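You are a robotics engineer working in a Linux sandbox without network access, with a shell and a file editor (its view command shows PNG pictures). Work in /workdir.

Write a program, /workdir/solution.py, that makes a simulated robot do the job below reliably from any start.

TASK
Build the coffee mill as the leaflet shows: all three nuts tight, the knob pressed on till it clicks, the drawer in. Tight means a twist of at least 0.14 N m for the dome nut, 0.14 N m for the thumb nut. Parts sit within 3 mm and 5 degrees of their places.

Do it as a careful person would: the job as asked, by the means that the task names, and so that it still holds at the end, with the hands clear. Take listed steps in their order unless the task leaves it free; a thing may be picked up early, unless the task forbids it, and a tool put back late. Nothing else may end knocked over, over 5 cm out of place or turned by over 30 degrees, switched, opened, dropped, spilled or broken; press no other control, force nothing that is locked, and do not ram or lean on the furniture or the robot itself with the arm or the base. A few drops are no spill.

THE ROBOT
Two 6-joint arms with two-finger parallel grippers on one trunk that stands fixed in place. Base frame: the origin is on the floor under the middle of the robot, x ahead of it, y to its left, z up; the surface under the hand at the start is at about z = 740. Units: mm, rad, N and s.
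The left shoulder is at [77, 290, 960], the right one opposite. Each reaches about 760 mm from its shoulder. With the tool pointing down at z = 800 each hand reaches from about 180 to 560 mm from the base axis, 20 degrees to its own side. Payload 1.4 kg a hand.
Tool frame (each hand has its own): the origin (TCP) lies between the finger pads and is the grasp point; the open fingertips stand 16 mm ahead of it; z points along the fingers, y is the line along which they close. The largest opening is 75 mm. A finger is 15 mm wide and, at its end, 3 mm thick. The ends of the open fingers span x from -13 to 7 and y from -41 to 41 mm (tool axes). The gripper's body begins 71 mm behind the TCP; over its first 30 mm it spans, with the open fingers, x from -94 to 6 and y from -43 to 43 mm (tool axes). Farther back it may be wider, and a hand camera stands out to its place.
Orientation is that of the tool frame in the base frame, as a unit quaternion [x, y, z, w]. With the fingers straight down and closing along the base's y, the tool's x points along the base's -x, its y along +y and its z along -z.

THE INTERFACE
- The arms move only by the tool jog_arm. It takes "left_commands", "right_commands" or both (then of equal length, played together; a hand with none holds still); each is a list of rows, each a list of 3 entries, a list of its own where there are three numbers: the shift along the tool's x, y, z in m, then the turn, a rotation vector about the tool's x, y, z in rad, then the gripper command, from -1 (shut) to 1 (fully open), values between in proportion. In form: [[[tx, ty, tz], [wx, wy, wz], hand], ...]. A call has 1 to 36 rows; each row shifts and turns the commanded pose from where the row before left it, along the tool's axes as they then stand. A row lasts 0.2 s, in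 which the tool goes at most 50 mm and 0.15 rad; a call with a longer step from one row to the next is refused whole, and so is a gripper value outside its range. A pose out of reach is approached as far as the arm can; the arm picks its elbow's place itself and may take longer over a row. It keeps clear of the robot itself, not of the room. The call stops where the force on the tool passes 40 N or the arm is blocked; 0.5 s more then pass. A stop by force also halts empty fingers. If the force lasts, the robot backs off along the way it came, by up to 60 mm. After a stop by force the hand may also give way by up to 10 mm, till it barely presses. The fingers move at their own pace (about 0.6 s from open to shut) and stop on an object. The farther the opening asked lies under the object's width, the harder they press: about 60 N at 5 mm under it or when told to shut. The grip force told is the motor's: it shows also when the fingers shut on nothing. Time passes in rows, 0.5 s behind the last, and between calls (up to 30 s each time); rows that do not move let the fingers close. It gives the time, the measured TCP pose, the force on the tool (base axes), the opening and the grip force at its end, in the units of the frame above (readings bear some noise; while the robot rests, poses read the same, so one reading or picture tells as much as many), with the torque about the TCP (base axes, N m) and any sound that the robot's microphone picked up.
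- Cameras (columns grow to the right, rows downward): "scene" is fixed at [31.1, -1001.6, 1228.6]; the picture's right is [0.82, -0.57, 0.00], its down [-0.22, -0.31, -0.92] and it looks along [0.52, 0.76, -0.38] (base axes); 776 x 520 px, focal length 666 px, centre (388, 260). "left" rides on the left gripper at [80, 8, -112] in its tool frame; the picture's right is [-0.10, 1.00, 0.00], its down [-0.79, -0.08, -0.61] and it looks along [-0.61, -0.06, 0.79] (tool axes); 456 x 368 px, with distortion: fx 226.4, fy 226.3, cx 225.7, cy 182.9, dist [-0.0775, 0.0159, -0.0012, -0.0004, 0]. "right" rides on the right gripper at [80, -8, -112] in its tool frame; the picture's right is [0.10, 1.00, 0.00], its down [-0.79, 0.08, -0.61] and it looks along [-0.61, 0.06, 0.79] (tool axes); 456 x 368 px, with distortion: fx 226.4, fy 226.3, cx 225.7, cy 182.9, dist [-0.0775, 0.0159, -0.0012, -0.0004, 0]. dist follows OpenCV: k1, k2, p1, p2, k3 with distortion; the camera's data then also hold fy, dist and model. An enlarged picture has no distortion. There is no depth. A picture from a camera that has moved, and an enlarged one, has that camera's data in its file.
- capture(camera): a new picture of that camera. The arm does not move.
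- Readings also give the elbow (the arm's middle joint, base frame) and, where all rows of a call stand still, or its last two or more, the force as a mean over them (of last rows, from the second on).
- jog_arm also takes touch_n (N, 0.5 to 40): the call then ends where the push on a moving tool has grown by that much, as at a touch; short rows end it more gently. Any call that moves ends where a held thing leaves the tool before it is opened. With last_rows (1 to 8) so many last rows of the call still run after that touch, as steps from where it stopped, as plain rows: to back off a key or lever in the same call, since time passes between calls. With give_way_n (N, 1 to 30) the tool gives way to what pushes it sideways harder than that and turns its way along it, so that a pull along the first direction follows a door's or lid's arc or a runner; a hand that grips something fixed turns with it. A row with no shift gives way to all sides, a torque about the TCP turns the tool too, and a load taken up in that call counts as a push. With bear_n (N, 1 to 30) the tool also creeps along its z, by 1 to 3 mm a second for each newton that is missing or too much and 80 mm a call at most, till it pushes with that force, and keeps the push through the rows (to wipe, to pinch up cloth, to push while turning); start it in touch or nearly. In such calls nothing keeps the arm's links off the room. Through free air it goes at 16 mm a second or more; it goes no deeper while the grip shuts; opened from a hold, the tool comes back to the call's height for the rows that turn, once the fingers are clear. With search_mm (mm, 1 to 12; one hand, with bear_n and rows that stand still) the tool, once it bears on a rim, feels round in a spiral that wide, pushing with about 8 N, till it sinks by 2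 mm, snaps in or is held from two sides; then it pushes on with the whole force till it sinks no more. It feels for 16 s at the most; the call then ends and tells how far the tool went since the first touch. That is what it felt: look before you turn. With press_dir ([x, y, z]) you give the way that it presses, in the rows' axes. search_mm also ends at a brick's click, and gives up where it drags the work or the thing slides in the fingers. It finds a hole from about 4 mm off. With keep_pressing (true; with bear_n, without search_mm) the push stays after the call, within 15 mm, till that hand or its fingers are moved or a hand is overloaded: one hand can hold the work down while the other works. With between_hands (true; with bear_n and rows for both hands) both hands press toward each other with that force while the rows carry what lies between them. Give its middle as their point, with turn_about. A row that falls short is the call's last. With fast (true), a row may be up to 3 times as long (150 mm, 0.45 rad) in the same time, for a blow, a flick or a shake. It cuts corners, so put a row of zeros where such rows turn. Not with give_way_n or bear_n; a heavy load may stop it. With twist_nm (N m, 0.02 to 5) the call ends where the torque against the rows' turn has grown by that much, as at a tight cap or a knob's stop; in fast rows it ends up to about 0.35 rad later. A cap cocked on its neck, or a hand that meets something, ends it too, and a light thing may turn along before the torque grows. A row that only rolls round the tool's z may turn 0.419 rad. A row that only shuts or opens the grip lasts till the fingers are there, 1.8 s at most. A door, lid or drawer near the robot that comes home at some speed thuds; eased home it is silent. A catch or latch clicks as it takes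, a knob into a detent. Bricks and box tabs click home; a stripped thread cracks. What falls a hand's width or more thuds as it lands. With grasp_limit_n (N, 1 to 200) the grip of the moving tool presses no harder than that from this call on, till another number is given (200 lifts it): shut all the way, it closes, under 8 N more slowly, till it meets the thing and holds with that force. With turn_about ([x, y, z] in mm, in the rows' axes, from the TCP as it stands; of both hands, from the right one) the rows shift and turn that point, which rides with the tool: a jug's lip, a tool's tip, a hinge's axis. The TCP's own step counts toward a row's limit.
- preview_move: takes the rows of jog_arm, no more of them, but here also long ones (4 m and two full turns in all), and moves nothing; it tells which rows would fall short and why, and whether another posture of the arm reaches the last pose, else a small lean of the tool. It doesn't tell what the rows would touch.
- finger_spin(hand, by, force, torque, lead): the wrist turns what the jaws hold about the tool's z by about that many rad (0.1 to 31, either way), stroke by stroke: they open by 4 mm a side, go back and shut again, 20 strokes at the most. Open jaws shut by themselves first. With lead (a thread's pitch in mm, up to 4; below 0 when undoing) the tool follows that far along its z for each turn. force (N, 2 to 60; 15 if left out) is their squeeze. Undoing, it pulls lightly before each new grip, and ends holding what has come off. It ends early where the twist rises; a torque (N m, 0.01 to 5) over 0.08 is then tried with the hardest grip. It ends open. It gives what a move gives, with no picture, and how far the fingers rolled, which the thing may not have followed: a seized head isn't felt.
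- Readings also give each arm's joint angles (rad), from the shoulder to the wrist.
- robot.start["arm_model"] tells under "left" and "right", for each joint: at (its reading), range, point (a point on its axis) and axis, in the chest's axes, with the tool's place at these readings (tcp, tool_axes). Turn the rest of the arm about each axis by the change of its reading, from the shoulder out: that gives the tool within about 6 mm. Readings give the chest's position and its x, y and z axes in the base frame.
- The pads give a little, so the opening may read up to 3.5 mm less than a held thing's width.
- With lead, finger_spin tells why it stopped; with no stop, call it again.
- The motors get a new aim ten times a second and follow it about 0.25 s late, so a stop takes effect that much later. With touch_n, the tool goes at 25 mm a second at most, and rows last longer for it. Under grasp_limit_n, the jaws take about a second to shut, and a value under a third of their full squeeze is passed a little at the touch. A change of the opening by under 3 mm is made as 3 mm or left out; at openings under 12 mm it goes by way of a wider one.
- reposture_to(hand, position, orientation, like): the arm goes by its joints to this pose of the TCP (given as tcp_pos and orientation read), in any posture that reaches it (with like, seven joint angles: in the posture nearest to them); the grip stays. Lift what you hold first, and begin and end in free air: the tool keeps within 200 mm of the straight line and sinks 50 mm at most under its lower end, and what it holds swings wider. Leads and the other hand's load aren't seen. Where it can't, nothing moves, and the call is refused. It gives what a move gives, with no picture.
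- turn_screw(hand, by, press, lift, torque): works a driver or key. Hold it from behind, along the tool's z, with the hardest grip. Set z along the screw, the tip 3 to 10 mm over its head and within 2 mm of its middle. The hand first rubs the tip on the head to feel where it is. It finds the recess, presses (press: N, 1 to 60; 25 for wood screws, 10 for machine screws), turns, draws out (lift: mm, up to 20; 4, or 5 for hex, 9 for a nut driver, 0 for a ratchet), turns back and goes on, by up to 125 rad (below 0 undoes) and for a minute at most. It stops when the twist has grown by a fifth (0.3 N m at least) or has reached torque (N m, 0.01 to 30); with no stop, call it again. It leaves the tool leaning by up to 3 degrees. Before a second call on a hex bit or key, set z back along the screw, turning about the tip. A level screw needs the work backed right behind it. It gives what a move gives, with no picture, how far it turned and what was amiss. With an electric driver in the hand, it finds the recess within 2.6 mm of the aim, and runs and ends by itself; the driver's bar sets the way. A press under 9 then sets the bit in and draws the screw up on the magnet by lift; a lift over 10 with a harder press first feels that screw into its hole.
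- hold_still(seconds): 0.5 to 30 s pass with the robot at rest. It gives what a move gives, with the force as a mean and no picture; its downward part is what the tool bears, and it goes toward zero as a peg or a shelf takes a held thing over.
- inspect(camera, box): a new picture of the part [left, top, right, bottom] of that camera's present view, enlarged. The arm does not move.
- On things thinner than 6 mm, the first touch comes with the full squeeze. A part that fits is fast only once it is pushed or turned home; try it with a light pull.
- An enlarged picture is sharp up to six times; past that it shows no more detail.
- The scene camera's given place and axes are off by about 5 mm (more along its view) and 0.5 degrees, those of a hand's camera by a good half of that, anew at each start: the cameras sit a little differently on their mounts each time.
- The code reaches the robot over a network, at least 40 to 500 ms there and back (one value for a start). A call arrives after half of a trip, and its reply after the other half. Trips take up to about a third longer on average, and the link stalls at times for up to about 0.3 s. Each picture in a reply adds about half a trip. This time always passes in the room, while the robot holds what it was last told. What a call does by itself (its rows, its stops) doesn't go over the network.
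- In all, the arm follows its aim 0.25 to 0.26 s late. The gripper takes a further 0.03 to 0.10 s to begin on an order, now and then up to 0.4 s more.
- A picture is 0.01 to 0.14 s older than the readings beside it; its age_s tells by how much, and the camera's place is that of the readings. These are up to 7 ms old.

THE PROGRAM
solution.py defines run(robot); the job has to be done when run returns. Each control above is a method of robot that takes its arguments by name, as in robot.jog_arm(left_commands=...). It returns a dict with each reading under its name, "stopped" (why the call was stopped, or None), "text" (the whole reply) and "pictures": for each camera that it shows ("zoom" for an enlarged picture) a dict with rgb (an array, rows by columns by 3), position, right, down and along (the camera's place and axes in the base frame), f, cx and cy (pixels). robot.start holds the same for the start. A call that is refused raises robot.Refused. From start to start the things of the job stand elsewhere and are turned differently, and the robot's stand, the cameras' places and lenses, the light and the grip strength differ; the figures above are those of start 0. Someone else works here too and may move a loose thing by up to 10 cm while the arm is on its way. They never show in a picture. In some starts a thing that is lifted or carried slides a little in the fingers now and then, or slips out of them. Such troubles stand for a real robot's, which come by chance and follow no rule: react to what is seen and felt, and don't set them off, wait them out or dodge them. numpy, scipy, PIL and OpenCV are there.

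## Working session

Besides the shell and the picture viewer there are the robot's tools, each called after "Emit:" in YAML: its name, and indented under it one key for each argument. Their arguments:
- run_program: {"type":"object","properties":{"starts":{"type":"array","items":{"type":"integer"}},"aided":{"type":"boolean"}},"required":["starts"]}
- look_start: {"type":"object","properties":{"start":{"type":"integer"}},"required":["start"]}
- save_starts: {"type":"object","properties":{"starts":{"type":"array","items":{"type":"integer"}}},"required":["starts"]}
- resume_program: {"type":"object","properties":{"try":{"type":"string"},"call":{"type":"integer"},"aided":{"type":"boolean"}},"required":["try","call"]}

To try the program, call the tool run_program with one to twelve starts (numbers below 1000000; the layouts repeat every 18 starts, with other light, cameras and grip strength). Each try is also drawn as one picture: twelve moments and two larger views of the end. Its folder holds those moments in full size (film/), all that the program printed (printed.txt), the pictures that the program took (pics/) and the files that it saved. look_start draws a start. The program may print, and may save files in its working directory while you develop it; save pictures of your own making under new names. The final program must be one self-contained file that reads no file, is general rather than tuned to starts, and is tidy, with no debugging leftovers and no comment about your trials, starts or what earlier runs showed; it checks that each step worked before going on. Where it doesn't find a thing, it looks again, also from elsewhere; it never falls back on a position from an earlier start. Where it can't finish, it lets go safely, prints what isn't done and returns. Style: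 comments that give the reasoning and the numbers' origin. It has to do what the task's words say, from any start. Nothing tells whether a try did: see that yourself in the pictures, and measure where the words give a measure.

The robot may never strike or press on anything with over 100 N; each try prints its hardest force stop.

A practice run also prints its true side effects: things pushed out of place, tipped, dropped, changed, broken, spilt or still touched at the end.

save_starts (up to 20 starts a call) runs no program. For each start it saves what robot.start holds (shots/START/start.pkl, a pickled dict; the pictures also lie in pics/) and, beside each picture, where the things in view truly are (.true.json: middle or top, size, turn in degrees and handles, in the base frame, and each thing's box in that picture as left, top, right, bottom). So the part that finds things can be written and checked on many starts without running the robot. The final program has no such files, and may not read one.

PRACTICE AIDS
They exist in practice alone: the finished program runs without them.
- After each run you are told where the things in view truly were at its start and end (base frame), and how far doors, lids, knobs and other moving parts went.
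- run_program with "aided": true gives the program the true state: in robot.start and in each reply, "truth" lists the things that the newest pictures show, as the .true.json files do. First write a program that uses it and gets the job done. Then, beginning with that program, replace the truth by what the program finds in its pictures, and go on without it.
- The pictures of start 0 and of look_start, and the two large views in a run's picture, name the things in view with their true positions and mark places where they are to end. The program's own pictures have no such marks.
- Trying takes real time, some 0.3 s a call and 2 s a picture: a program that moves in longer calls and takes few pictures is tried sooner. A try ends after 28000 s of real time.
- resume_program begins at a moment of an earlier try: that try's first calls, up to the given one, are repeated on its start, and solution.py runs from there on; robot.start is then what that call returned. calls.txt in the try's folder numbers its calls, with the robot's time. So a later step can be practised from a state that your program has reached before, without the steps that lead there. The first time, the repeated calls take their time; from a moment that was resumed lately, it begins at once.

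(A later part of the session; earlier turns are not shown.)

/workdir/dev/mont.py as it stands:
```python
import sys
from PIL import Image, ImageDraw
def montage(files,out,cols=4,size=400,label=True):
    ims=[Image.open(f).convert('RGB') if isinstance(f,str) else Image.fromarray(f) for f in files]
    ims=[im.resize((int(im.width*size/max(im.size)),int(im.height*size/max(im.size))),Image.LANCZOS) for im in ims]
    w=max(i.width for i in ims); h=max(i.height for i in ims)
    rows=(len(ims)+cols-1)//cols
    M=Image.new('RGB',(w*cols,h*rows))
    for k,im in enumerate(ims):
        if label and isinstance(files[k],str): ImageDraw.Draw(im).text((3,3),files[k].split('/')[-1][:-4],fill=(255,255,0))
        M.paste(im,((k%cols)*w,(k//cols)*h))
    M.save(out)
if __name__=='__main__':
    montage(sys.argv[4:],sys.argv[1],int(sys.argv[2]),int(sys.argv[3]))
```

```bash
cd /workdir && ls runs/048_start95/snaps | grep -E '^(173|174|180|181|186|187|190|191)' ; python dev/mont.py v/a.png 4 400 $(ls runs/048_start95/snaps/* | grep -E '/(173|174|180|181|186|187|190|191)'); grep -n 'refit crank\|swung\|\] crank' runs/048_*/out.txt | sed 's/runs.048_start//; s/.out.txt//' | cut -c1-170
```

```text
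173_crank.jpg
174_crank.jpg
180_crank.jpg
181_crank.jpg
186_knob.jpg
187_knob.jpg
190_knob.jpg
191_knob.jpg
100:318:[914 1431s] refit crank 0.84 [-0.18  0.08  0.    0.    0.    0.04] at [ 464.74 -402.54  740.   -113.81    0.  ] snap 141
100:322:[934 1469s] refit crank 0.82 [ 0.86 -0.24  0.    0.    0.   -0.2 ] at [357.48 -80.52 740.    29.73   0.  ] snap 142
100:324:[939 1484s] refit crank 0.84 [-0.03 -0.    0.    0.    0.    0.15] at [357.46 -80.52 740.    29.88   0.  ] snap 143
100:330:[959 1522s] refit crank 0.79 [ 1.21  0.67  1.53  1.21 -3.84  0.15] at [ 396.93  160.54  937.86 -158.75    3.79] snap 146
100:331:[959 1522s] refit crank 0.78 [-0.03  0.02 -0.01 -0.05 -0.01  0.02] at [ 396.89  160.56  937.85 -158.72    3.79] snap 148
100:337:[982 1543s] refit crank 0.7 [-0.   -0.19 -0.07  0.2  -0.25 -0.2 ] at [ 397.3   161.31  912.07 -159.05    0.22] snap 152
100:338:[982 1543s] refit crank 0.73 [ 0.02  0.14 -0.05  0.21  0.16  0.11] at [ 397.31  161.45  912.01 -158.94    0.31] snap 154
100:341:[990 1549s] refit crank 0.74 [  0.     0.17   2.09   4.09 -14.36  -0.3 ] at [ 396.86  161.29  914.47 -159.13   15.  ] snap 156
100:361:[1033 1619s] refit crank 0.72 [-0.08 -0.06 -0.07  0.01 -0.27 -0.26] at [ 397.35  160.86  914.4  -159.37   15.26] snap 169
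100:440:[1196 1891s] refit crank 0.72 [ 0.93 -0.36 -3.36 -2.39 15.1  -5.35] at [ 398.28  160.78  911.05 -165.01    1.21] snap 175
100:455:[1245 1995s] refit crank 0.72 [-0.51 -0.05  0.21  1.72  0.05 -9.08] at [ 397.24  160.98  911.26 -174.16    2.92] snap 182
100:473:[1286 2048s] swung left [0. 0. 0. 0. 0. 0.] F [0.8 0.1 0. ] w 28.0  [15.47  0.14]
100:477:[1299 2060s] refit crank 0.66 [-1.2   0.3  -0.43  2.8   0.5  -0.21] at [ 396.82  161.01  910.83 -159.01    2.85] snap 197
100:478:[1299 2060s] crank 0.3632480766531197
103:321:[864 1384s] refit crank 0.67 [0.71 0.41 0.   0.   0.   0.32] at [ 213.88 -234.57  740.     50.78    0.  ] snap 145
103:325:[884 1426s] refit crank 0.68 [1.26 0.19 0.   0.   0.   0.03] at [ 494.15  329.8   740.   -179.94    0.  ] snap 146
103:327:[887 1430s] refit crank 0.76 [ 0.17 -0.48  0.    0.    0.   -0.34] at [494.32 329.33 740.   179.72   0.  ] snap 147
103:333:[903 1456s] refit crank 0.75 [0.1  0.17 0.19 0.15 0.04 0.1 ] at [ 341.1   126.92  930.64 -120.51    0.6 ] snap 150
103:334:[903 1456s] refit crank 0.74 [-0.01  0.    0.01  0.04  0.07 -0.  ] at [ 341.09  126.92  930.65 -120.51    0.68] snap 152
103:340:[929 1480s] refit crank 0.73 [-0.07  0.09 -0.29  0.2  -0.17 -0.05] at [ 342.07  127.79  911.99 -119.94    0.33] snap 156
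103:341:[929 1480s] refit crank 0.73 [-0.    0.01  0.   -0.01 -0.01  0.01] at [ 342.07  127.8   911.99 -119.93    0.33] snap 158
103:344:[937 1486s] refit crank 0.73 [ 0.07 -0.45  1.63 13.43 -7.27 -0.34] at [ 342.52  127.44  913.9  -120.25   15.51] snap 160
103:364:[989 1567s] refit crank 0.73 [ 0.2   0.18  0.49 -0.48 -0.76 -0.44] at [ 342.73  126.9   914.38 -120.46   15.48] snap 173
103:443:[1139 1850s] swung left [0. 0. 0. 0. 0. 0.] F [2.4 1.5 0.5] w 21.4  [-48.1    0.11]
103:450:[1155 1862s] refit crank 0.64 [ 9.26 -4.71  1.87  0.38 -1.32 23.  ] at [ 341.39  127.35  911.27 -144.31    1.37] snap 179
103:466:[1255 2074s] refit crank 0.67 [ 0.31 -0.16 -0.45  0.88  0.8  -1.07] at [ 341.68  127.89  910.81 -145.26    1.56] snap 186
103:484:[1300 2133s] swung left [0. 0. 0. 0. 0. 0.] F [ 1.7 -0.4 -0.1] w 28.1  [-21.8   -0.06]
103:488:[1313 2145s] refit crank 0.71 [ 0.18  0.12 -0.09  1.31 -0.95  0.56] at [ 341.99  127.43  910.73 -166.45    1.62] snap 201
103:489:[1313 2145s] crank -0.6068778117855206
104:304:[861 1732s] refit crank 0.8 [-0.15  0.28  0.    0.    0.    0.18] at [ 629.38 -413.83  740.     96.66    0.  ] snap 139
104:308:[893 1794s] refit crank 0.66 [ 0.44  1.04  0.    0.    0.   -0.74] at [ 456.88  -37.97  740.   -150.74    0.  ] snap 140
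104:310:[898 1813s] refit crank 0.85 [-0.22 -0.06  0.    0.    0.   -0.34] at [ 456.66  -38.04  740.   -151.09    0.  ] snap 141
104:317:[917 1846s] refit crank 0.79 [-0.6  -0.79 -0.12  0.02 -0.    0.24] at [ 411.57  130.34  935.03 -109.68    0.55] snap 143
104:318:[917 1846s] refit crank 0.78 [-0.01 -0.01 -0.03 -0.   -0.    0.  ] at [ 411.56  130.33  935.   -109.68    0.55] snap 144
104:324:[933 1869s] refit crank 0.75 [-0.06 -0.09 -0.27 -0.04 -0.04 -0.03] at [ 413.87  131.56  911.26 -109.37    0.14] snap 146
104:325:[933 1869s] refit crank 0.74 [ 0.    0.   -0.01 -0.03 -0.02  0.01] at [ 413.87  131.57  911.25 -109.36    0.15] snap 147
104:328:[939 1877s] refit crank 0.82 [-0.25 -1.65  1.89 15.07 -3.53 -0.71] at [ 413.83  129.87  913.44 -110.29   15.51] snap 148
105:340:[1084 1798s] refit crank 0.85 [0.02 0.12 0.   0.   0.   0.03] at [ 544.3  -345.7   740.    -73.47    0.  ] snap 142
105:344:[1105 1832s] refit crank 0.85 [ 1.56 -0.82  0.    0.    0.   -0.31] at [347.23 -62.44 740.    -0.2    0.  ] snap 143
105:346:[1109 1844s] refit crank 0.84 [-0.05  0.01  0.    0.    0.    0.07] at [347.18 -62.43 740.    -0.13   0.  ] snap 144
105:352:[1128 1871s] refit crank 0.79 [-0.31  0.82  0.24  0.24 -0.28  0.16] at [400.09 157.52 935.04 -71.54   0.6 ] snap 147
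105:353:[1128 1871s] refit crank 0.8 [ 0.01  0.03  0.02  0.09 -0.17  0.04] at [400.11 157.55 935.06 -71.5    0.75] snap 149
105:359:[1149 1889s] refit crank 0.84 [-0.01 -0.03 -0.08 -0.02 -0.16  0.17] at [399.69 155.44 911.73 -71.88   0.12] snap 153
105:360:[1149 1889s] refit crank 0.83 [ 0.01  0.    0.    0.03 -0.08  0.02] at [399.69 155.45 911.74 -71.86   0.2 ] snap 155
105:363:[1157 1894s] refit crank 0.81 [ 0.63 -0.33  2.21 14.66  3.44 -1.11] at [400.44 154.8  914.16 -72.84  15.06] snap 157
105:383:[1208 1978s] refit crank 0.89 [ 0.27 -0.09  0.41 -0.07  1.33  0.34] at [400.29 154.79 914.57 -72.71  15.33] snap 170
105:435:[1329 2225s] swung left [0. 0. 0. 0. 0. 0.] F [1.8 0.9 1.1] w 18.4  [-86.8   -0.88]
105:442:[1345 2236s] refit crank 0.71 [ 5.57  0.06  0.2   1.33 -0.33  1.72] at [ 400.33  154.21  911.02 -155.89    1.37] snap 176
105:457:[1391 2326s] refit crank 0.66 [-0.46 -0.16 -0.02  1.14  0.66  0.05] at [ 400.21  153.73  911.   -155.89    2.5 ] snap 183
105:475:[1438 2380s] swung left [0. 0. 0. 0. 0. 0.] F [ 0.3 -0.2 -0.1] w 28.1  [-2.63  0.01]
105:479:[1451 2391s] refit crank 0.74 [ 0.22  0.86 -0.1   2.44  0.14  2.21] at [ 400.13  154.94  910.89 -156.28    2.45] snap 198
105:480:[1451 2391s] crank -2.1909720382756523
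106:310:[800 1494s] refit crank 0.9 [-0.02  0.17  0.    0.    0.   -0.09] at [341.9  304.52 740.    74.81   0.  ] snap 139
106:317:[812 1527s] refit crank 0.86 [-0.23 -0.8  -0.61 -0.07  0.14 -0.19] at [ 357.81  128.23  934.57 -118.29    0.84] snap 141
106:318:[812 1527s] refit crank 0.85 [-0.01 -0.01 -0.03  0.02  0.06 -0.  ] at [ 357.8   128.22  934.54 -118.29    0.89] snap 142
106:324:[829 1549s] refit crank 0.85 [-0.19 -0.24 -0.54 -0.16  0.04 -0.08] at [ 362.    128.99  910.66 -118.1     0.18] snap 144
106:325:[829 1549s] refit crank 0.85 [-0.01 -0.02 -0.06 -0.03 -0.01 -0.  ] at [ 361.99  128.97  910.6  -118.1     0.2 ] snap 145
106:328:[835 1556s] refit crank 0.87 [ 0.12 -0.78  2.48 13.54 -6.88 -0.54] at [ 362.21  128.37  913.3  -118.65   15.07] snap 146
106:342:[866 1601s] refit crank 0.81 [-0.27  0.23  0.32  0.61  0.83  0.45] at [ 362.39  128.61  913.62 -118.76   15.25] snap 156
106:415:[1012 1918s] swung left [0. 0. 0. 0. 0. 0.] F [3.4 1.  0.7] w 18.5  [-48.41  -0.18]
106:422:[1028 1931s] refit crank 0.74 [  7.94  -6.03  -0.85   1.79  -0.19 -16.46] at [361.83 128.59 910.96 178.12   1.79] snap 162
106:431:[1051 1984s] refit crank 0.69 [ 0.48  0.92 -0.65  2.09 -0.12 -0.18] at [362.36 129.46 910.31 177.83   3.87] snap 167
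106:449:[1097 2060s] swung left [0. 0. 0. 0. 0. 0.] F [-0.1  0.2 -0.2] w 28.1  [16.48 -0.02]
106:453:[1110 2074s] refit crank 0.71 [-0.38  0.14  0.13  1.44 -0.15  1.04] at [ 361.72  129.5   910.44 -164.54    1.44] snap 182
106:454:[1110 2074s] crank -1.0523865983329748
90:303:[838 1314s] refit crank 0.89 [0.11 0.19 0.   0.   0.   0.04] at [ 470.48 -523.79  740.    -63.87    0.  ] snap 141
90:307:[855 1345s] refit crank 0.88 [ 0.95  0.28  0.    0.    0.   -0.23] at [354.36 -81.42 740.    29.85   0.  ] snap 142
90:309:[859 1357s] refit crank 0.84 [-0.01  0.    0.    0.    0.    0.12] at [354.35 -81.42 740.    29.97   0.  ] snap 143
90:316:[879 1390s] refit crank 0.77 [ 0.25  1.2  -1.03 -0.27  0.18  0.12] at [ 388.29  145.55  927.98 -113.86    1.66] snap 145
90:317:[879 1390s] refit crank 0.77 [-0.03 -0.01 -0.06  0.01  0.08 -0.  ] at [ 388.26  145.54  927.91 -113.87    1.74] snap 146
90:323:[896 1406s] refit crank 0.79 [-0.23 -0.29 -0.76 -0.37  0.18  0.08] at [ 390.16  143.22  908.65 -113.87    0.41] snap 148
90:324:[896 1406s] refit crank 0.78 [-0.03 -0.03 -0.06 -0.06  0.09 -0.01] at [ 390.14  143.19  908.59 -113.88    0.52] snap 149
90:327:[902 1411s] refit crank 0.85 [ 0.33  0.31  3.55 14.65 -4.    2.84] at [ 390.76  143.7   912.56 -111.26   14.8 ] snap 150
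90:347:[958 1501s] refit crank 0.82 [-0.48  0.25  1.89  1.24  1.1   0.59] at [ 390.95  144.06  914.44 -111.32   15.82] snap 162
90:404:[1083 1752s] swung left [0. 0. 0. 0. 0. 0.] F [ 0.6  0.6 -0.2] w 19.1  [-50.42  -0.63]
90:411:[1099 1763s] refit crank 0.63 [ 5.62 -1.02  2.22  0.15 -0.78 -7.62] at [ 390.22  144.66  910.39 -168.36    0.8 ] snap 168
90:426:[1150 1867s] refit crank 0.77 [ 0.17 -0.53  0.36  0.99  0.21 -0.38] at [ 390.39  144.05  910.75 -168.68    1.23] snap 175
90:444:[1200 1928s] swung left [0. 0. 0. 0. 0. 0.] F [-1.6  0.6  1. ] w 28.0  [7.37 0.13]
90:448:[1213 1940s] refit crank 0.7 [ 0.15  1.04 -0.31 -1.21 -1.37  0.25] at [ 390.23  144.95  910.44 -161.15    1.83] snap 190
90:449:[1213 1940s] crank -0.1267528263485871
91:27:[166 340s] refit crank 0.88 [ 0.09 -0.05  0.    0.    0.   -0.01] at [358.97  29.67 740.   -72.45   0.  ] snap 8
91:31:[186 377s] refit crank 0.74 [0.36 0.01 0.   0.   0.   1.46] at [535.08 487.09 740.    31.48   0.  ] snap 9
91:312:[845 1422s] refit crank 0.87 [ 0.1  -0.21  0.    0.    0.    0.03] at [535.18 486.87 740.    31.51   0.  ] snap 140
91:318:[866 1460s] refit crank 0.78 [-0.01 -0.28  0.47 -0.07 -0.4  -0.14] at [ 368.9   137.4   932.74 -114.75    1.  ] snap 143
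91:319:[866 1460s] refit crank 0.78 [ 0.01 -0.    0.   -0.06 -0.12  0.01] at [ 368.91  137.4   932.75 -114.74    0.96] snap 145
91:325:[881 1474s] refit crank 0.72 [ 0.01  0.07 -0.19  0.01  0.08 -0.05] at [ 367.79  134.46  911.11 -115.13    0.02] snap 149
91:326:[881 1474s] refit crank 0.72 [-0.   -0.01 -0.    0.01  0.01 -0.01] at [ 367.79  134.46  911.11 -115.14    0.03] snap 151
91:329:[889 1481s] refit crank 0.76 [-0.56  0.14  2.56 13.39 -7.6   0.8 ] at [ 367.18  134.41  913.97 -114.17   15.3 ] snap 153
91:343:[914 1523s] refit crank 0.8 [-0.38 -0.12 -0.11  0.17  0.09  0.  ] at [ 367.28  134.23  913.86 -114.2    15.4 ] snap 164
91:415:[1056 1802s] swung left [0. 0. 0. 0. 0. 0.] F [2.1 2.5 0.2] w 18.5  [-50.55   0.16]
91:422:[1072 1813s] refit crank 0.67 [ 11.84  -4.46   1.58   1.29  -0.16 -18.96] at [367.17 133.51 911.03 177.93   1.29] snap 170
91:437:[1121 1921s] refit crank 0.78 [ 0.1  -0.12 -0.09  0.18 -0.16 -0.15] at [367.27 133.51 910.94 177.78   1.52] snap 177
91:455:[1168 1985s] swung left [0. 0. 0. 0. 0. 0.] F [-1.1  1.5 -1. ] w 28.2  [19.27  0.19]
91:459:[1181 1997s] refit crank 0.71 [-0.64  0.88 -0.12 -0.03 -0.82 -0.02] at [ 366.62  134.23  910.82 -163.16    0.82] snap 192
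91:460:[1181 1997s] crank 0.2146564017783799
93:335:[943 1445s] refit crank 0.83 [-0.22 -0.39  0.    0.    0.   -0.03] at [ 683.55 -188.64  740.   -133.19    0.  ] snap 141
93:339:[972 1488s] refit crank 0.67 [ 0.01  0.49  0.    0.    0.   -0.13] at [ 412.76  -23.16  740.   -120.18    0.  ] snap 142
93:341:[976 1502s] refit crank 0.84 [-0.07  0.02  0.    0.    0.    0.21] at [ 412.69  -23.13  740.   -119.97    0.  ] snap 143
93:347:[1002 1535s] refit crank 0.76 [ 0.14 -1.88 -0.27  0.05 -0.09 -0.03] at [392.15 135.16 931.53 -90.89   1.02] snap 146
93:348:[1002 1535s] refit crank 0.77 [ 0.01  0.01  0.01  0.02 -0.03  0.  ] at [392.16 135.16 931.54 -90.89   1.01] snap 148
93:354:[1019 1550s] refit crank 0.77 [-0.25  0.13  0.3   0.5   0.11  0.1 ] at [393.02 136.26 911.68 -90.57   0.75] snap 152
93:355:[1019 1550s] refit crank 0.77 [-0.01 -0.   -0.   -0.    0.06 -0.  ] at [393.01 136.26 911.68 -90.57   0.75] snap 154
93:358:[1027 1556s] refit crank 0.85 [ 0.18 -0.99  1.47 14.47  0.71 -0.7 ] at [393.31 135.04 913.84 -91.47  15.27] snap 156
93:372:[1052 1593s] refit crank 0.74 [-0.03 -0.15  0.27  0.08 -0.21 -0.14] at [393.6  135.28 914.11 -91.51  15.33] snap 167
93:433:[1174 1840s] swung left [0. 0. 0. 0. 0. 0.] F [2.3 2.2 0.9] w 19.5  [-71.94  -0.89]
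93:440:[1190 1852s] refit crank 0.76 [ 9.19 -0.26 -0.23  0.43 -0.83 -6.97] at [ 393.29  135.55  911.15 -168.03    0.93] snap 173
93:459:[1292 2068s] refit crank 0.69 [-0.72 -0.5  -0.72  1.35  0.69  0.46] at [ 392.92  135.31  910.43 -167.56    1.74] snap 181
93:477:[1337 2125s] swung left [0. 0. 0. 0. 0. 0.] F [0.8 0.5 0. ] w 27.9  [ 5.64 -0.04]
93:481:[1350 2137s] refit crank 0.74 [-0.07  0.83  0.1  -0.43 -1.23 -0.11] at [ 392.6   135.79  910.53 -161.99    1.3 ] snap 196
93:482:[1350 2137s] crank 0.0663868150327911
94:328:[970 1861s] refit crank 0.85 [ 0.34  0.06  0.    0.    0.   -0.23] at [ 271.49 -181.83  740.    -25.54    0.  ] snap 146
94:332:[985 1887s] refit crank 0.85 [-0.44  0.07  0.    0.    0.   -0.09] at [263.8  -68.55 740.   -30.34   0.  ] snap 147
94:334:[989 1900s] refit crank 0.85 [-0.07  0.04  0.    0.    0.    0.1 ] at [263.73 -68.52 740.   -30.24   0.  ] snap 148
94:340:[1008 1931s] refit crank 0.79 [ 0.1   0.2   0.28  0.11  0.15 -0.27] at [ 353.    115.03  934.34 -101.84    1.18] snap 151
94:341:[1008 1931s] refit crank 0.79 [-0.01  0.    0.    0.01  0.06 -0.01] at [ 352.99  115.03  934.34 -101.85    1.22] snap 153
94:347:[1033 1963s] refit crank 0.76 [-0.01  0.11  0.06 -0.04  0.25  0.01] at [ 354.61  115.2   911.68 -102.06    0.61] snap 157
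94:348:[1033 1963s] refit crank 0.76 [-0.01 -0.   -0.01  0.01  0.13 -0.01] at [ 354.6   115.2   911.67 -102.07    0.71] snap 159
94:351:[1041 1972s] refit crank 0.8 [-0.04 -1.46  2.03 14.88 -5.95 -1.1 ] at [ 354.7   114.19  913.99 -102.85   15.65] snap 161
94:365:[1073 2024s] refit crank 0.64 [ 0.03  0.69 -0.17 -0.89  1.23  0.18] at [ 354.88  114.95  913.82 -103.07   14.41] snap 172
94:424:[1186 2294s] swung left [0. 0. 0. 0. 0. 0.] F [0.8 1.4 0.6] w 19.4  [-64.42  -0.69]
94:431:[1202 2306s] refit crank 0.72 [  5.82  -4.15  -0.67   1.07  -0.76 -10.07] at [ 354.62  114.23  911.08 -175.84    1.31] snap 178
94:440:[1224 2358s] refit crank 0.64 [ 0.09  0.79 -0.39  0.93  0.25  0.34] at [ 354.94  114.72  910.69 -175.51    2.03] snap 183
94:458:[1275 2440s] swung left [0. 0. 0. 0. 0. 0.] F [0.6 0.3 0.3] w 28.1  [9.07 0.01]
94:462:[1288 2453s] refit crank 0.72 [ 0.61  0.97  0.1   1.69 -0.26  0.89] at [ 354.36  115.46  910.79 -165.33    1.71] snap 198
94:463:[1288 2453s] crank -0.8690791600405691
95:364:[1058 1729s] refit crank 0.77 [-0.17  0.36  0.    0.    0.    0.06] at [ 363.89 -174.87  740.    162.32    0.  ] snap 139
95:368:[1084 1779s] refit crank 0.8 [-0.14 -0.51  0.    0.    0.   -0.1 ] at [ 457.28  439.51  740.   -150.08    0.  ] snap 140
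95:370:[1087 1783s] refit crank 0.83 [ 0.43 -0.11  0.    0.    0.   -0.2 ] at [ 457.7   439.4   740.   -150.27    0.  ] snap 141
95:376:[1104 1808s] refit crank 0.76 [ 0.1   0.13  0.59  0.29  0.14 -0.19] at [379.97 127.14 932.74 -99.15   0.91] snap 144
95:377:[1104 1808s] refit crank 0.76 [-0.01 -0.   -0.    0.02  0.07  0.  ] at [379.97 127.14 932.74 -99.14   0.97] snap 146
95:383:[1118 1820s] refit crank 0.76 [-0.11 -0.17 -0.03 -0.05  0.07 -0.08] at [380.1  123.85 912.01 -98.93   0.14] snap 150
95:384:[1118 1820s] refit crank 0.76 [-0.01 -0.01  0.01  0.02  0.01  0.01] at [380.08 123.84 912.02 -98.92   0.14] snap 152
95:387:[1126 1826s] refit crank 0.82 [-1.08 -0.21  2.37 14.9  -2.76  0.08] at [379.15 123.19 914.61 -98.78  14.98] snap 154
95:407:[1170 1899s] refit crank 0.71 [ 0.35 -0.46  0.04  0.16 -1.23 -0.28] at [379.6  123.15 914.64 -98.66  15.4 ] snap 167
95:473:[1305 2161s] swung left [0. 0. 0. 0. 0. 0.] F [-0.3 -0.5  1.2] w 19.6  [-56.54  -0.42]
95:480:[1321 2172s] refit crank 0.68 [ 4.33  0.27 -0.49  0.01 -0.71 -7.02] at [ 379.74  123.19  910.87 -161.21    0.71] snap 173
95:495:[1369 2282s] refit crank 0.64 [ 1.26 -0.2   0.11  5.31 -2.61 -8.72] at [ 380.98  123.37  910.98 -170.19    6.17] snap 180
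96:10:[74 159s] refit crank 0.81 [-0.23  0.24  0.    0.    0.   -0.12] at [377.18 132.27 740.   160.79   0.  ] snap 3
96:14:[89 184s] refit crank 0.8 [0.4  0.46 0.   0.   0.   0.05] at [ 402.23  330.16  740.   -179.92    0.  ] snap 4
96:296:[835 1398s] refit crank 0.85 [ 0.06  0.    0.    0.    0.   -0.07] at [ 402.38  329.9   740.   -179.95    0.  ] snap 137
96:302:[852 1426s] refit crank 0.75 [-0.03 -0.16  0.11  0.34 -0.   -0.06] at [ 366.16  123.66  937.72 -112.93    0.2 ] snap 140
96:303:[852 1426s] refit crank 0.75 [ 0.01 -0.   -0.01  0.02  0.05 -0.01] at [ 366.17  123.66  937.71 -112.94    0.16] snap 142
96:309:[879 1454s] refit crank 0.69 [-0.13 -0.48  0.12  0.16  0.01 -0.17] at [ 367.07  125.55  911.97 -112.61    0.43] snap 146
96:310:[879 1454s] refit crank 0.69 [-0.02 -0.08  0.01  0.02  0.03 -0.02] at [ 367.04  125.47  911.98 -112.63    0.44] snap 148
96:313:[887 1460s] refit crank 0.77 [-0.41 -0.36  2.66 15.31 -2.6   2.15] at [ 366.6   124.95  914.94 -110.99   15.92] snap 150
96:327:[913 1499s] refit crank 0.7 [ 0.36  0.08 -0.51 -0.5  -0.99 -0.34] at [ 367.06  125.08  914.43 -110.97   15.62] snap 161
96:389:[1039 1764s] swung left [0. 0. 0. 0. 0. 0.] F [ 2.4  1.  -0.7] w 19.2  [-56.19  -0.91]
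96:396:[1055 1775s] refit crank 0.72 [ 6.7  -1.67  2.23  0.3  -1.29 -7.16] at [ 366.57  125.    910.9  -172.48    1.32] snap 167
96:405:[1076 1820s] refit crank 0.64 [-0.15 -0.55 -0.24 -0.69  0.2   0.22] at [ 366.31  124.56  910.66 -172.28    1.19] snap 172
96:423:[1121 1882s] swung left [0. 0. 0. 0. 0. 0.] F [-0.7 -0.1  0.5] w 28.0  [ 6.02 -0.22]
96:427:[1134 1894s] refit crank 0.7 [-0.22  1.61  0.   -1.76 -1.82 -0.28] at [ 366.23  126.06  910.66 -166.29    2.54] snap 187
96:428:[1134 1894s] crank 0.03679240266734163
```

View /workdir/v/a.png

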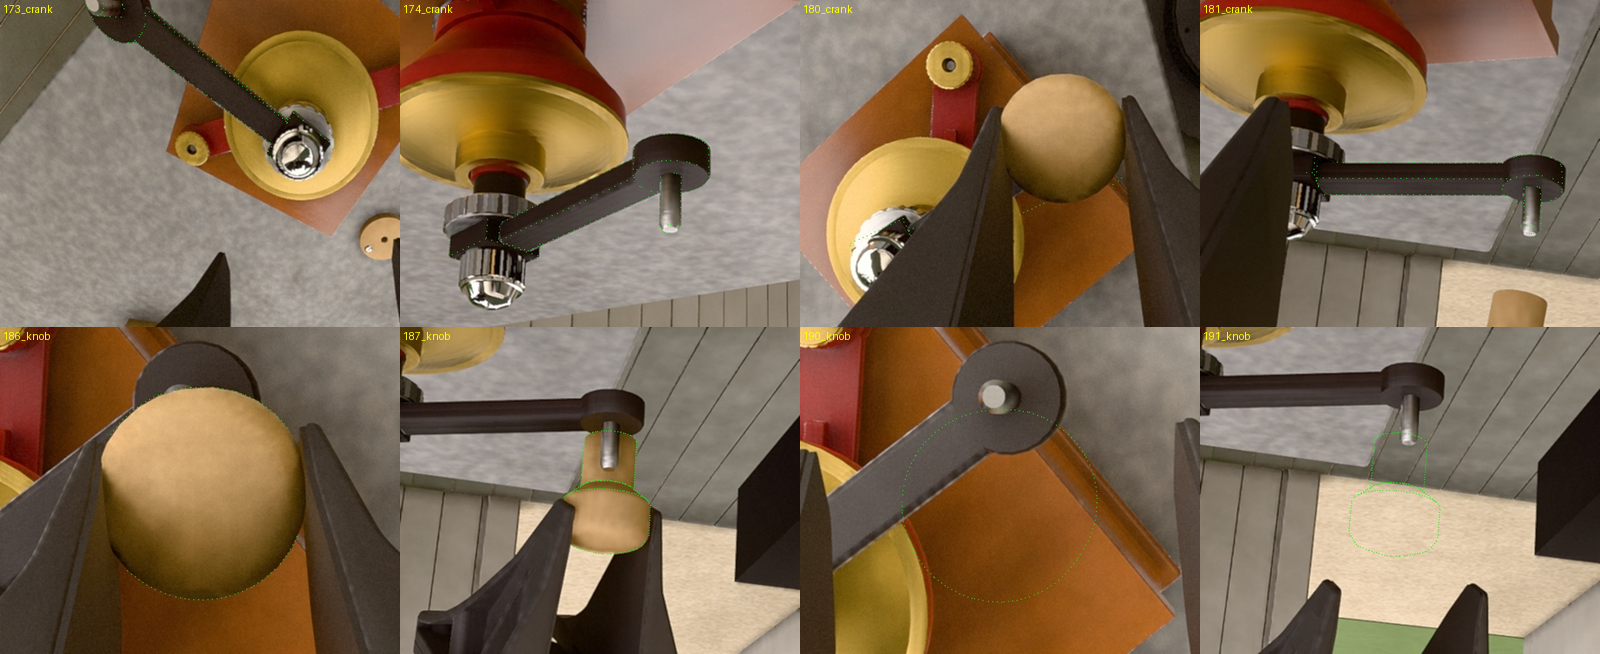

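```bash
cd /workdir && grep -n 'site\|hauled\|refit box' runs/048_start104/out.txt | head -14 | cut -c1-170; grep -n -B3 -A3 'no grasp was found for the dome' runs/048_start104/out.txt | head -12 | cut -c1-200; grep -n 'watcher' runs/048_*/out.txt | cut -c1-100; grep -h 'site' runs/048_*/out.txt runs/047_*/out.txt| cut -c1-150; echo; head -40 runs/048_start101/out.txt | cut -c1-200
```

```text
2:[51 97s] site [ 410.63  128.94  740.   -161.      0.  ] ['ring burr', 'thumb nut', 'spindle']
21:[146 320s] refit box 0.76 [-0.05  0.17  0.    0.    0.    0.09] at [669.95  72.47 740.   -83.28   0.  ] snap 7
23:[161 356s] hauled left [ 2.82  0.76  0.53 -0.35  0.09  0.7 ] F [-0.6 -1.5 -1.7] w 51.9  None
24:[162 359s] hauled left [ 2.22  0.88  0.71 -0.36 -0.08  0.47] F [ 2.3 -0.8  0.4] w 51.9 
25:[168 367s] refit box 0.82 [-0.23  1.44  0.    0.    0.    0.64] at [ 412.76  130.12  740.   -159.87    0.  ] snap 8
38:[205 459s] refit box 0.6 [ 0.69  1.42  0.    0.    0.   -0.02] at [ 413.45  131.53  740.   -159.89    0.  ] snap 12
58:[268 570s] refit box 0.65 [ 0.15  0.09  0.    0.    0.   -0.08] at [ 413.61  131.62  740.   -159.98    0.  ] snap 25
79:[325 670s] refit box 0.56 [ 0.05 -0.59  0.    0.    0.   -0.16] at [ 413.66  131.03  740.   -160.14    0.  ] snap 40
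87:[355 710s] refit box 0.56 [-0.04  0.23  0.    0.    0.    0.1 ] at [ 413.62  131.25  740.   -160.04    0.  ] snap 48
113:[439 860s] refit box 0.49 [-0.06  0.09  0.    0.    0.    0.19] at [ 413.55  131.34  740.   -159.86    0.  ] snap 63
161:[547 1110s] refit box 0.55 [-0.06 -0.01  0.    0.    0.    0.42] at [ 413.49  131.33  740.   -159.44    0.  ] snap 71
171:[568 1158s] refit box 0.53 [-0.22 -1.05  0.    0.    0.   -0.36] at [ 413.26  130.28  740.   -159.8     0.  ] snap 76
230:[676 1398s] refit box 0.55 [ 0.37  0.94  0.    0.    0.   -0.4 ] at [ 413.63  131.23  740.   -160.21    0.  ] snap 84
240:[705 1463s] refit box 0.57 [0.14 0.29 0.   0.   0.   0.16] at [ 413.77  131.51  740.   -160.04    0.  ] snap 89
329-[939 1877s] left [ 1.38  0.66  2.14 -0.96 15.51] [  0.37   1.49 173.44  49.64  15.51]
330-== checkpoint crank: call 940 t=1880.0 cpu=129
331-[940 1880s] plan dome nut 5 0 relay {} cpu 145
332:[940 1880s] !! TROUBLE no grasp was found for the dome nut @ set_dome_nut>over_spindle>bring>fetch | 
333-[990 2005s] stock
334-[990 2005s] plan dome nut 5 0 relay {} cpu 191
335:[990 2005s] !! TROUBLE no grasp was found for the dome nut @ set_dome_nut>over_spindle>bring>fetch | 
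336-[1038 2137s] stock
337-[1038 2137s] plan dome nut 5 0 relay {} cpu 233
338:[1038 2137s] !! TROUBLE no grasp was found for the dome nut @ set_dome_nut>over_spindle>bring>fetch | 
339-[1084 2267s] stock
340-[1084 2267s] plan dome nut 5 0 relay {} cpu 276
runs/048_start100/out.txt:57:[235 407s] no watcher 3
runs/048_start104/out.txt:313:[913 1846s] no watcher 3
runs/048_start105/out.txt:120:[582 1040s] no watcher 2
runs/048_start106/out.txt:313:[808 1527s] no watcher 4
runs/048_start90/out.txt:312:[875 1390s] no watcher 3
runs/048_start95/out.txt:53:[255 473s] no watcher 2
[51 77s] site [ 391.38  159.44  740.   -158.      0.  ] ['lid', 'ring burr', 'thumb nut', 'setting ring']
[55 149s] site [ 366.22  130.22  740.   -164.      0.  ] ['ring burr', 'setting ring', 'dome nut']
[54 114s] site [ 339.86  125.33  740.   -167.      0.  ] ['lid', 'thumb nut', 'sleeve', 'setting ring']
[51 97s] site [ 410.63  128.94  740.   -161.      0.  ] ['ring burr', 'thumb nut', 'spindle']
[52 76s] site [ 400.59  155.53  740.   -158.      0.  ] ['thumb nut', 'thumb nut', 'spindle', 'sleeve', 'setting ring']
[140 273s] site [ 400.59  155.53  740.   -158.      0.  ] ['thumb nut', 'thumb nut', 'setting ring']
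[265 487s] site [ 400.59  155.53  740.   -158.      0.  ] ['setting ring']
[51 93s] site [ 366.02  130.52  740.   -164.      0.  ] ['thumb nut', 'thumb nut', 'setting ring']
[51 77s] site [ 383.57  142.29  740.   -161.      0.  ] ['thumb nut', 'spindle', 'sleeve', 'setting ring']
[51 81s] site [ 366.22  130.12  740.   -164.      0.  ] ['crank', 'spindle', 'sleeve', 'setting ring']
[143 285s] site [ 366.22  130.12  740.   -164.      0.  ] ['crank', 'setting ring']
[52 76s] site [ 392.65  137.9   740.   -161.      0.  ] ['ring burr', 'spindle', 'setting ring', 'dome nut']
[51 92s] site [ 356.92  114.63  740.   -167.      0.  ] ['drawer', 'knob', 'thumb nut', 'thumb nut', 'sleeve', 'dome nut']
[51 76s] site [ 366.32  130.32  740.   -164.      0.  ] ['ring burr', 'sleeve', 'setting ring']
[141 282s] site [ 366.32  130.32  740.   -164.      0.  ] ['ring burr']
[51 81s] site [ 366.12  130.42  740.   -164.      0.  ] ['crank', 'spindle']
[51 75s] site [ 365.4   109.23  740.   -167.      0.  ] ['knob', 'thumb nut', 'setting ring', 'dome nut']
[52 78s] site [ 374.48  146.57  740.   -161.      0.  ] ['thumb nut', 'sleeve', 'setting ring']
[51 79s] site [ 366.02  130.52  740.   -164.      0.  ] ['thumb nut', 'thumb nut']
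[51 85s] site [ 366.32  130.52  740.   -164.      0.  ] ['lid', 'ring burr', 'thumb nut', 'thumb nut', 'sleeve']
[51 78s] site [ 404.47  194.75  740.   -152.      0.  ] ['thumb nut']
[54 120s] site [ 391.48  159.34  740.   -158.      0.  ] ['lid', 'ring burr', 'thumb nut', 'setting ring']
[57 118s] site [ 366.32  130.32  740.   -164.      0.  ] ['ring burr', 'setting ring', 'dome nut']
[51 83s] site [ 357.47  135.16  740.   -164.      0.  ] ['ring burr', 'thumb nut', 'spindle', 'sleeve']
[51 88s] site [ 335.8    84.72  740.   -173.      0.  ] ['lid', 'thumb nut', 'sleeve', 'setting ring']
[103 222s] site [ 335.8    84.72  740.   -173.      0.  ] ['lid', 'thumb nut', 'sleeve', 'setting ring']
[51 83s] site [ 391.38  159.44  740.   -158.      0.  ] ['ring burr', 'thumb nut', 'spindle', 'sleeve', 'dome nut']
[51 87s] site [ 366.12  130.42  740.   -164.      0.  ] ['thumb nut', 'thumb nut', 'setting ring']
[51 87s] site [ 366.12  130.32  740.   -164.      0.  ] ['crank', 'spindle']

[55 149s] closer spindle 0.64 [701.56 115.27 755.48 114.36  95.  ] snap 1
[55 149s] stock
[55 149s] site [ 366.22  130.22  740.   -164.      0.  ] ['ring burr', 'setting ring', 'dome nut']
[55 149s] plan setting ring 8 0 relay (np.float64(0.86), 'left', 0, array([311.7 , 226.56, 740.  , -14.55,   0.  ]), '->', array([390., 480., 740.,  30.,   0.])) cpu 64
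[58 159s] refit setting ring 0.7 [-0.07  0.3   0.    0.    0.   -0.61] at [311.63 226.86 740.   -15.16   0.  ] snap 2
[65 174s] shut left [-0.53  0.37 -0.61 -0.11  0.14  0.06] F [-0.5  0.6  0.9] w 30.8 
[67 177s] lifted left [ 1.07 -0.44 -1.59 -0.1  -0.21 -0.04] F [ 0.1 -0.1 -0.8] w 30.8 
[71 189s] down left [ 0.   -0.52  0.15 -0.03  0.07 -0.  ] F [-0.9 -0.4  2.5] w 30.8 
[75 195s] refit setting ring 0.59 [ 0.94 -1.12  0.    0.    0.    0.16] at [390.92 478.35 740.    30.1    0.  ] snap 3
[75 195s] plan dome nut 10 0 relay (np.float64(0.87), 'left', 0, array([363.57, 115.87, 740.  , -29.59,   0.  ]), '->', array([450., 300., 740.,   0.,   0.])) cpu 66
[78 200s] refit dome nut 0.81 [-0.23  0.2   0.    0.    0.   -3.04] at [363.33 116.07 740.   -32.63   0.  ] snap 4
[87 218s] shut left [ 0.27 -0.64  0.7  -0.16  0.03 -0.  ] F [0.3 0.1 1.2] w 19.2 
[89 222s] lifted left [-0.19 -0.38 -1.21 -0.02  0.06 -0.01] F [-0.5  0.  -0.9] w 19.2 
[93 232s] down left [ 1.57 -0.27  1.23 -0.08 -0.25  0.04] F [-0.8 -0.3 -0.8] w 19.2 
[97 238s] refit dome nut 0.51 [-0.74 -0.73  0.    0.    0.    0.31] at [450.93 298.97 740.     0.31   0.  ] snap 5
[97 238s] plan ring burr 11 0 relay (np.float64(0.92), 'left', 1, array([433.17,  59.78, 740.  , -74.5 ,   0.  ]), '->', array([330., 570., 740.,  45.,   0.])) cpu 68
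[100 244s] refit ring burr 0.74 [ 0.05  0.34  0.    0.    0.   -0.66] at [433.23  60.11 740.   -75.16   0.  ] snap 6
[104 254s] shut left [-0.24 -0.04  0.13 -0.06  0.08  0.05] F [-0.6  0.3 -0.1] w 38.2 
[106 258s] lifted left [-0.76  0.59 -4.8   0.18  0.15  0.01] F [-1.4 -0.7 -2.7] w 38.2 
[111 278s] down left [ 0.22 -1.51 -0.31 -0.31  0.09 -0.08] F [-0.4 -1.   0.7] w 38.2 
[115 284s] refit ring burr 0.46 [-0.12 -0.08  0.    0.    0.   -0.43] at [330.22 568.49 740.    44.53   0.  ] snap 7
[118 291s] refit box 0.54 [-0.1   0.44  0.    0.    0.    0.02] at [584.42  60.55 740.    13.17   0.  ] snap 8
[125 305s] shut left [ 0.07 -1.05  0.29 -0.37  0.27 -0.23] F [ 0.3 -0.5 -1.1] w 52.0 
[130 329s] hauled left [-1.23  2.    0.71  0.5   0.8   0.97] F [-1.6  0.  -0.9] w 52.0  None
[131 332s] hauled left [-1.11  1.32  0.62  0.51  0.8  -0.07] F [-0.8  1.5 -0.1] w 52.0 
[137 340s] refit box 0.66 [2.81 1.38 0.   0.   0.   0.44] at [ 367.12  133.91  740.   -128.1     0.  ] snap 9
[140 347s] refit box 0.49 [-0.    0.69  0.    0.    0.    0.11] at [ 367.11  134.6   740.   -127.99    0.  ] snap 10
[143 355s] shut left [ 0.14 -1.13  0.13 -0.34 -0.08  0.12] F [ 0.3 -0.1 -0.6] w 52.4 
[146 363s] hauled left [ 1.55  0.29  0.55 -0.07 -0.33  1.53] F [ 0.6  0.5 -2.6] w 52.4  None
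[147 366s] hauled left [ 0.42 -0.28  0.38 -0.16 -0.28 -1.03] F [ 1.5 -0.8 -2.6] w 52.4 
[153 374s] refit box 0.69 [-0.46  1.41  0.    0.    0.    0.51] at [ 366.69  130.32  740.   -164.43    0.  ] snap 11
== checkpoint box: call 154 t=376.9 cpu=72
[154 377s] plan spindle 0 2 relay None cpu 72
[154 377s] !! TROUBLE no grasp was found for the spindle @ <lambda>>see_to>set_spindle>bring>fetch | 
[203 485s] stock
[203 485s] plan spindle 0 2 relay None cpu 90
[203 485s] !! TROUBLE no grasp was found for the spindle @ <lambda>>see_to>set_spindle>bring>fetch | 
[252 608s] stock
[252 608s] plan spindle 0 2 relay None cpu 114
[252 608s] !! TROUBLE no grasp was found for the spindle @ <lambda>>see_to>set_spindle>bring>fetch | 
```

```bash
cd /workdir && cat dev/rp.py; cat dev/mock.py; sed -n 1,40p dev/t71.py
```

```text
"""rp.py RUNDIR CALL...: replays that try on its recorded replies and saves the job as it stands before those calls."""
import sys, os, glob, json, pickle, importlib.util, numpy as np, cv2
run = os.path.abspath(sys.argv[1]); tag = os.path.basename(run); wanted = sorted(map(int, sys.argv[2:]))
log = pickle.load(open(run + '/log.pkl', 'rb'))
files = [f for f in sorted(glob.glob(run + '/pics/*.png'), key=lambda f: int(os.path.basename(f).split('_')[0])) if not os.path.basename(f).startswith('000')]
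class End(BaseException): pass
class Robot:
    class Refused(Exception): pass
    def __init__(s): s.start = pickle.load(open(run + '/start.pkl', 'rb')); s.i = 0; s.k = 0
    def __getattr__(s, name):
        def call(**kw):
            n, nm, k, r = log[s.i]; s.i += 1
            if n in wanted:
                f = sys._getframe()
                while not isinstance(f.f_locals.get('self', f.f_locals.get('job')), S.Job): f = f.f_back
                S._P(open(f'/workdir/cases/{tag}_{n:04d}_job.pkl', 'wb')).dump(f.f_locals.get('self', f.f_locals.get('job')))
                if n == wanted[-1]: os._exit(0)
            if nm != name: print('diverged at', n, nm, name); os._exit(1)
            r = dict(r)
            if name in ('capture', 'inspect'):
                f = files[s.k]; s.k += 1
                d = json.load(open(f[:-4] + '.json')); d['rgb'] = np.ascontiguousarray(cv2.imread(f)[..., ::-1])
                r['pictures'] = {'zoom' if name == 'inspect' else kw['camera']: d}
            return r
        return call
os.makedirs(f'/tmp/replay/{tag}', exist_ok=True); os.chdir(f'/tmp/replay/{tag}')
spec = importlib.util.spec_from_file_location('solution', run + '/solution.py'); S = importlib.util.module_from_spec(spec); sys.modules['solution'] = S; spec.loader.exec_module(S)
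S.snap = lambda *a, **k: None
_refit = S.Hands.refit
def refit(self, thing, views, *a, **k):
    if thing.name in os.environ.get('DUMP', '').split(',') and sys._getframe(1).f_code.co_name != 'check_hold':
        S._P(open(f'/workdir/cases/{tag}_{self.robot.n:04d}_refit_{thing.name.replace(" ", "_")}.pkl', 'wb')).dump((self, thing, views))
    return _refit(self, thing, views, *a, **k)
S.Hands.refit = refit
S.run(Robot())
"""mock.py START [fail rate] [seed]: the whole job on an ideal robot with ideal eyes, to find slips of the pen"""
import sys, os, glob, pickle, random, time, traceback; sys.path.insert(0,'/workdir')
import solution as S
from solution import *
start=sys.argv[1]; rate=float(sys.argv[2]) if len(sys.argv)>2 else 0; random.seed(int(sys.argv[3]) if len(sys.argv)>3 else 0)
START,table,poses=loads_state(f'/workdir/cases/L{int(start)%18}.pkl')
d=f'/tmp/mock{start}'; os.makedirs(d,exist_ok=True); os.chdir(d)
chance=lambda p=1: random.random()<rate*p
class Robot:
    class Refused(Exception): pass
    def __init__(s):
        s.start=START; s.t=0; s.state={}; s.twists=0
    def hold_still(s,seconds): return s.reply()
    def reply(s,stopped=None,text='',torque=0):
        r={'time':s.t,'stopped':stopped,'text':text}
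        for side,(q,c,w) in s.state.items():
            T=job.arms[side=='right'].chain.forward(q)
            r.update({f'{side}_joint angles':np.insert(q,2,0),f'{side}_tcp_pos':T[:3,3],f'{side}_orientation':Rotation.from_matrix(T[:3,:3]).as_quat(),f'{side}_grip_width':w,f'{side}_wrist_force':np.zeros(3),f'{side}_wrist_torque':np.array([0,0,torque])})
        return r
    def jog_arm(s,left_commands=None,right_commands=None,**o):
        side='left' if left_commands else 'right'; arm=job.arms[side=='right']; rows=left_commands or right_commands; ch=arm.chain
        q,c,w=s.state[side]; T=ch.forward(c); k=3 if o.get('fast') else 1; assert len(rows)<=36
        callers=[f.name for f in traceback.extract_stack()]
        if 'twist_nm' in o and (s.twists+1)%N==0: rows=rows[:4]
        for t,r,g in rows:
            assert norm(np.array(t))<=0.05*k and norm(np.array(r))<=0.15*k,(t,r,callers)
            T=T@pose(np.array(t)*1000,rot(r))
            for _ in range(3): c=c+np.linalg.solve(ch.jacobian(c),change_between(ch.forward(c),T))
            eff=c-arm.lift_at(c); q=np.clip(q,eff-Arm.BAND,eff+Arm.BAND); s.t+=0.2
        s.t+=0.8; stopped=None; torque=0
        if g>-1: w=(g+1)*37.5
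        elif w>0.1 and (w>arm.width-0.01) and ('take' in callers or 'hold_crank' in callers): w=arm.grasp.width-1.8
        elif 'stroke' in callers or 'set_dome_nut' in callers[-4:] and 'grip' in callers: w=19.5 if not chance(0.1) else 5
        elif 'shut_drawer' in callers: w=0
        elif arm.held and 'travel' in callers and chance(): w=0
        if 'twist_nm' in o:
            s.twists+=1
            if s.twists%N==0: stopped='twist'; c=q.copy()
        if 'tighten' in callers: torque=0.45
        if 'caught' in callers and not chance(5): q=s.state[side][0]
        if 'creep' in callers and 'enter' in callers and s.jam: q=s.state[side][0]
        s.state[side]=(q,c,w)
        return s.reply(stopped,'heard: snap' if 'push' in callers and random.random()<0.5 else '',torque)
    jam=False
N=17
class V: located=True
Eyes.look=lambda s,arm: V; Hands.close_up=lambda s,*a: V
S.fit=lambda shape,T,*a,**k: (T,0.1 if chance(0.3) else 0.8); S.agreement=lambda *a,**k: np.zeros(1)
def seek_thing(th,*a):
    if th.fallen and th.name in UPSET and random.random()<0.4 and not th.upset and not getattr(th,'done',0): th.done=1; return 0.8,th.lay(random.choice(UPSET[th.name])[0])
    if th.fallen and all(abs(th.lay(t)[2,2]-th.T[2,2])>0.001 for t in [None]+[e[0] for e in UPSET.get(th.name,[])]):
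        return 0.8,th.lay((69.5,0,0) if th.name=='ring burr' and tilt_of(th.T)>1.3 else None)
    return 0.1 if chance() else 0.8,th.T
S.seek_thing=seek_thing; S.snap=lambda *a,**k: None
_e=Job.enter
def enter(s,*a,**k):
    Robot.jam=chance(2)
    try: return _e(s,*a,**k)
    finally: Robot.jam=False
Job.enter=enter
def take_stock(s):
    if not s.bench.things:
        pool=[Thing(*p) for p in poses]
        for th in s.stock[:]:
            o=[x for x in pool if x.name==th.name]
            if o: th.T=o[0].T; pool.remove(o[0])
    for th in s.stock[1:]:
        if th.seat is not None: th.T=s.stock[0].T@th.seat
        elif th.fallen or th.T is None or th.T[2,3]>TABLE+45:
            th.T=upright(450,-100)@resting(th.name) if th.T is None else th.T
            th.T=th.lay(); s.bench.things=[t for t in s.stock if t.T is not None]
            if s.bench.room(th.shape,th.T,[th])<3: th.T=pose(s.spots(th)[60])@resting(th.name)
            s.look_closer(th,[th.T])
    s.bench.things=[t for t in s.stock if t.T is not None]
Hands.take_stock=take_stock
_r=Bench.route
def route(s,arm,goal,wanted):
    got=_r(s,arm,goal,wanted)
    if got is None:
        print('\nno route',round(wanted),arm.side,arm.held and arm.held.name,arm.q,goal,show(arm.T),show(arm.true_pose(goal)),'rooms',list(s.headroom(arm,[arm.T,arm.true_pose(goal)])),s.apart(arm,arm.q),s.apart(arm,goal))
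        keep=dict(job.__dict__); S._P(open(f'/tmp/noroute{start}.pkl','wb')).dump((s,arm,goal))
    return got
Bench.route=route
robot=Recorder(Robot()); job=Job(robot); job.eyes.map=table
for arm in job.arms: robot.robot.state[arm.side]=(arm.q.copy(),arm.q.copy(),75.)
for n,f in job.steps():
    t0=robot.t; ok=job.attempt(f); print(n,ok,round(robot.t-t0),end='; ',flush=True)
    if not ok: break
job.retire(); print('\nend',round(robot.t),'cpu',round(time.process_time()))
print(''.join(l[:200]+'\n' for l in open('out.txt') if '!!' in l))
"""draws the lanes of all layouts"""
import sys,time; sys.path.insert(0,'/workdir')
from solution import *
import solution as S
S.dbg=lambda *a: None
class R:
    Refused=Exception
def fixture(L):
    start,table,poses=loads_state(f'/workdir/cases/L{L}.pkl'); r=R(); r.start=start; r.n=r.t=0
    job=Job(r); job.eyes.map=table; poses=list(poses)
    for th in job.stock:
        k=[n for n,_ in poses].index(th.name); th.T=poses.pop(k)[1]
    job.bench.things=job.stock[:]
    return job
if __name__=='__main__':
  tiles=[]
  for L in range(18):
    job=fixture(L); t=time.process_time(); crowd=job.plan_lane(list(job.sites())); st=job.part('stand')
    pts=apply(st.T,st.shape.wire); d=[beside(T[None],pts).min() for T in job.lane]
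    print(L,f'{time.process_time()-t:.1f}s',show(job.lane[-1])[[0,1,3]],'stand start',round(d[0]),'min',round(min(d)),'min later',round(min(d[5:])),len(job.lane),[c.name for c in crowd])
    im=np.full((300,420,3),255,np.uint8); P=lambda p: np.c_[(600-p[:,1])*0.4,(860-p[:,0])*0.4].astype(np.int32)
    for T in job.lane: cv2.polylines(im,[P(apply(T,np.array([(74,74,0),(74,-74,0),(-74,-74,0),(-74,74,0)])))],True,(200,200,200))
    for th in job.stock: cv2.polylines(im,[cv2.convexHull(P(apply(th.T,th.shape.knots)))],True,(0,0,255) if th is st else (255,0,0) if th in crowd else (0,0,0))
    cv2.polylines(im,[P(job.lane[:,:3,3])],False,(0,150,0),2); cv2.putText(im,str(L),(5,20),0,0.6,(0,0,0)); tiles.append(im[:270,20:340])
  cv2.imwrite('/workdir/v/a.png',np.vstack([np.hstack(tiles[k:k+5]+[tiles[0]*0]*(5-len(tiles[k:k+5]))) for k in range(0,18,5)]))
```

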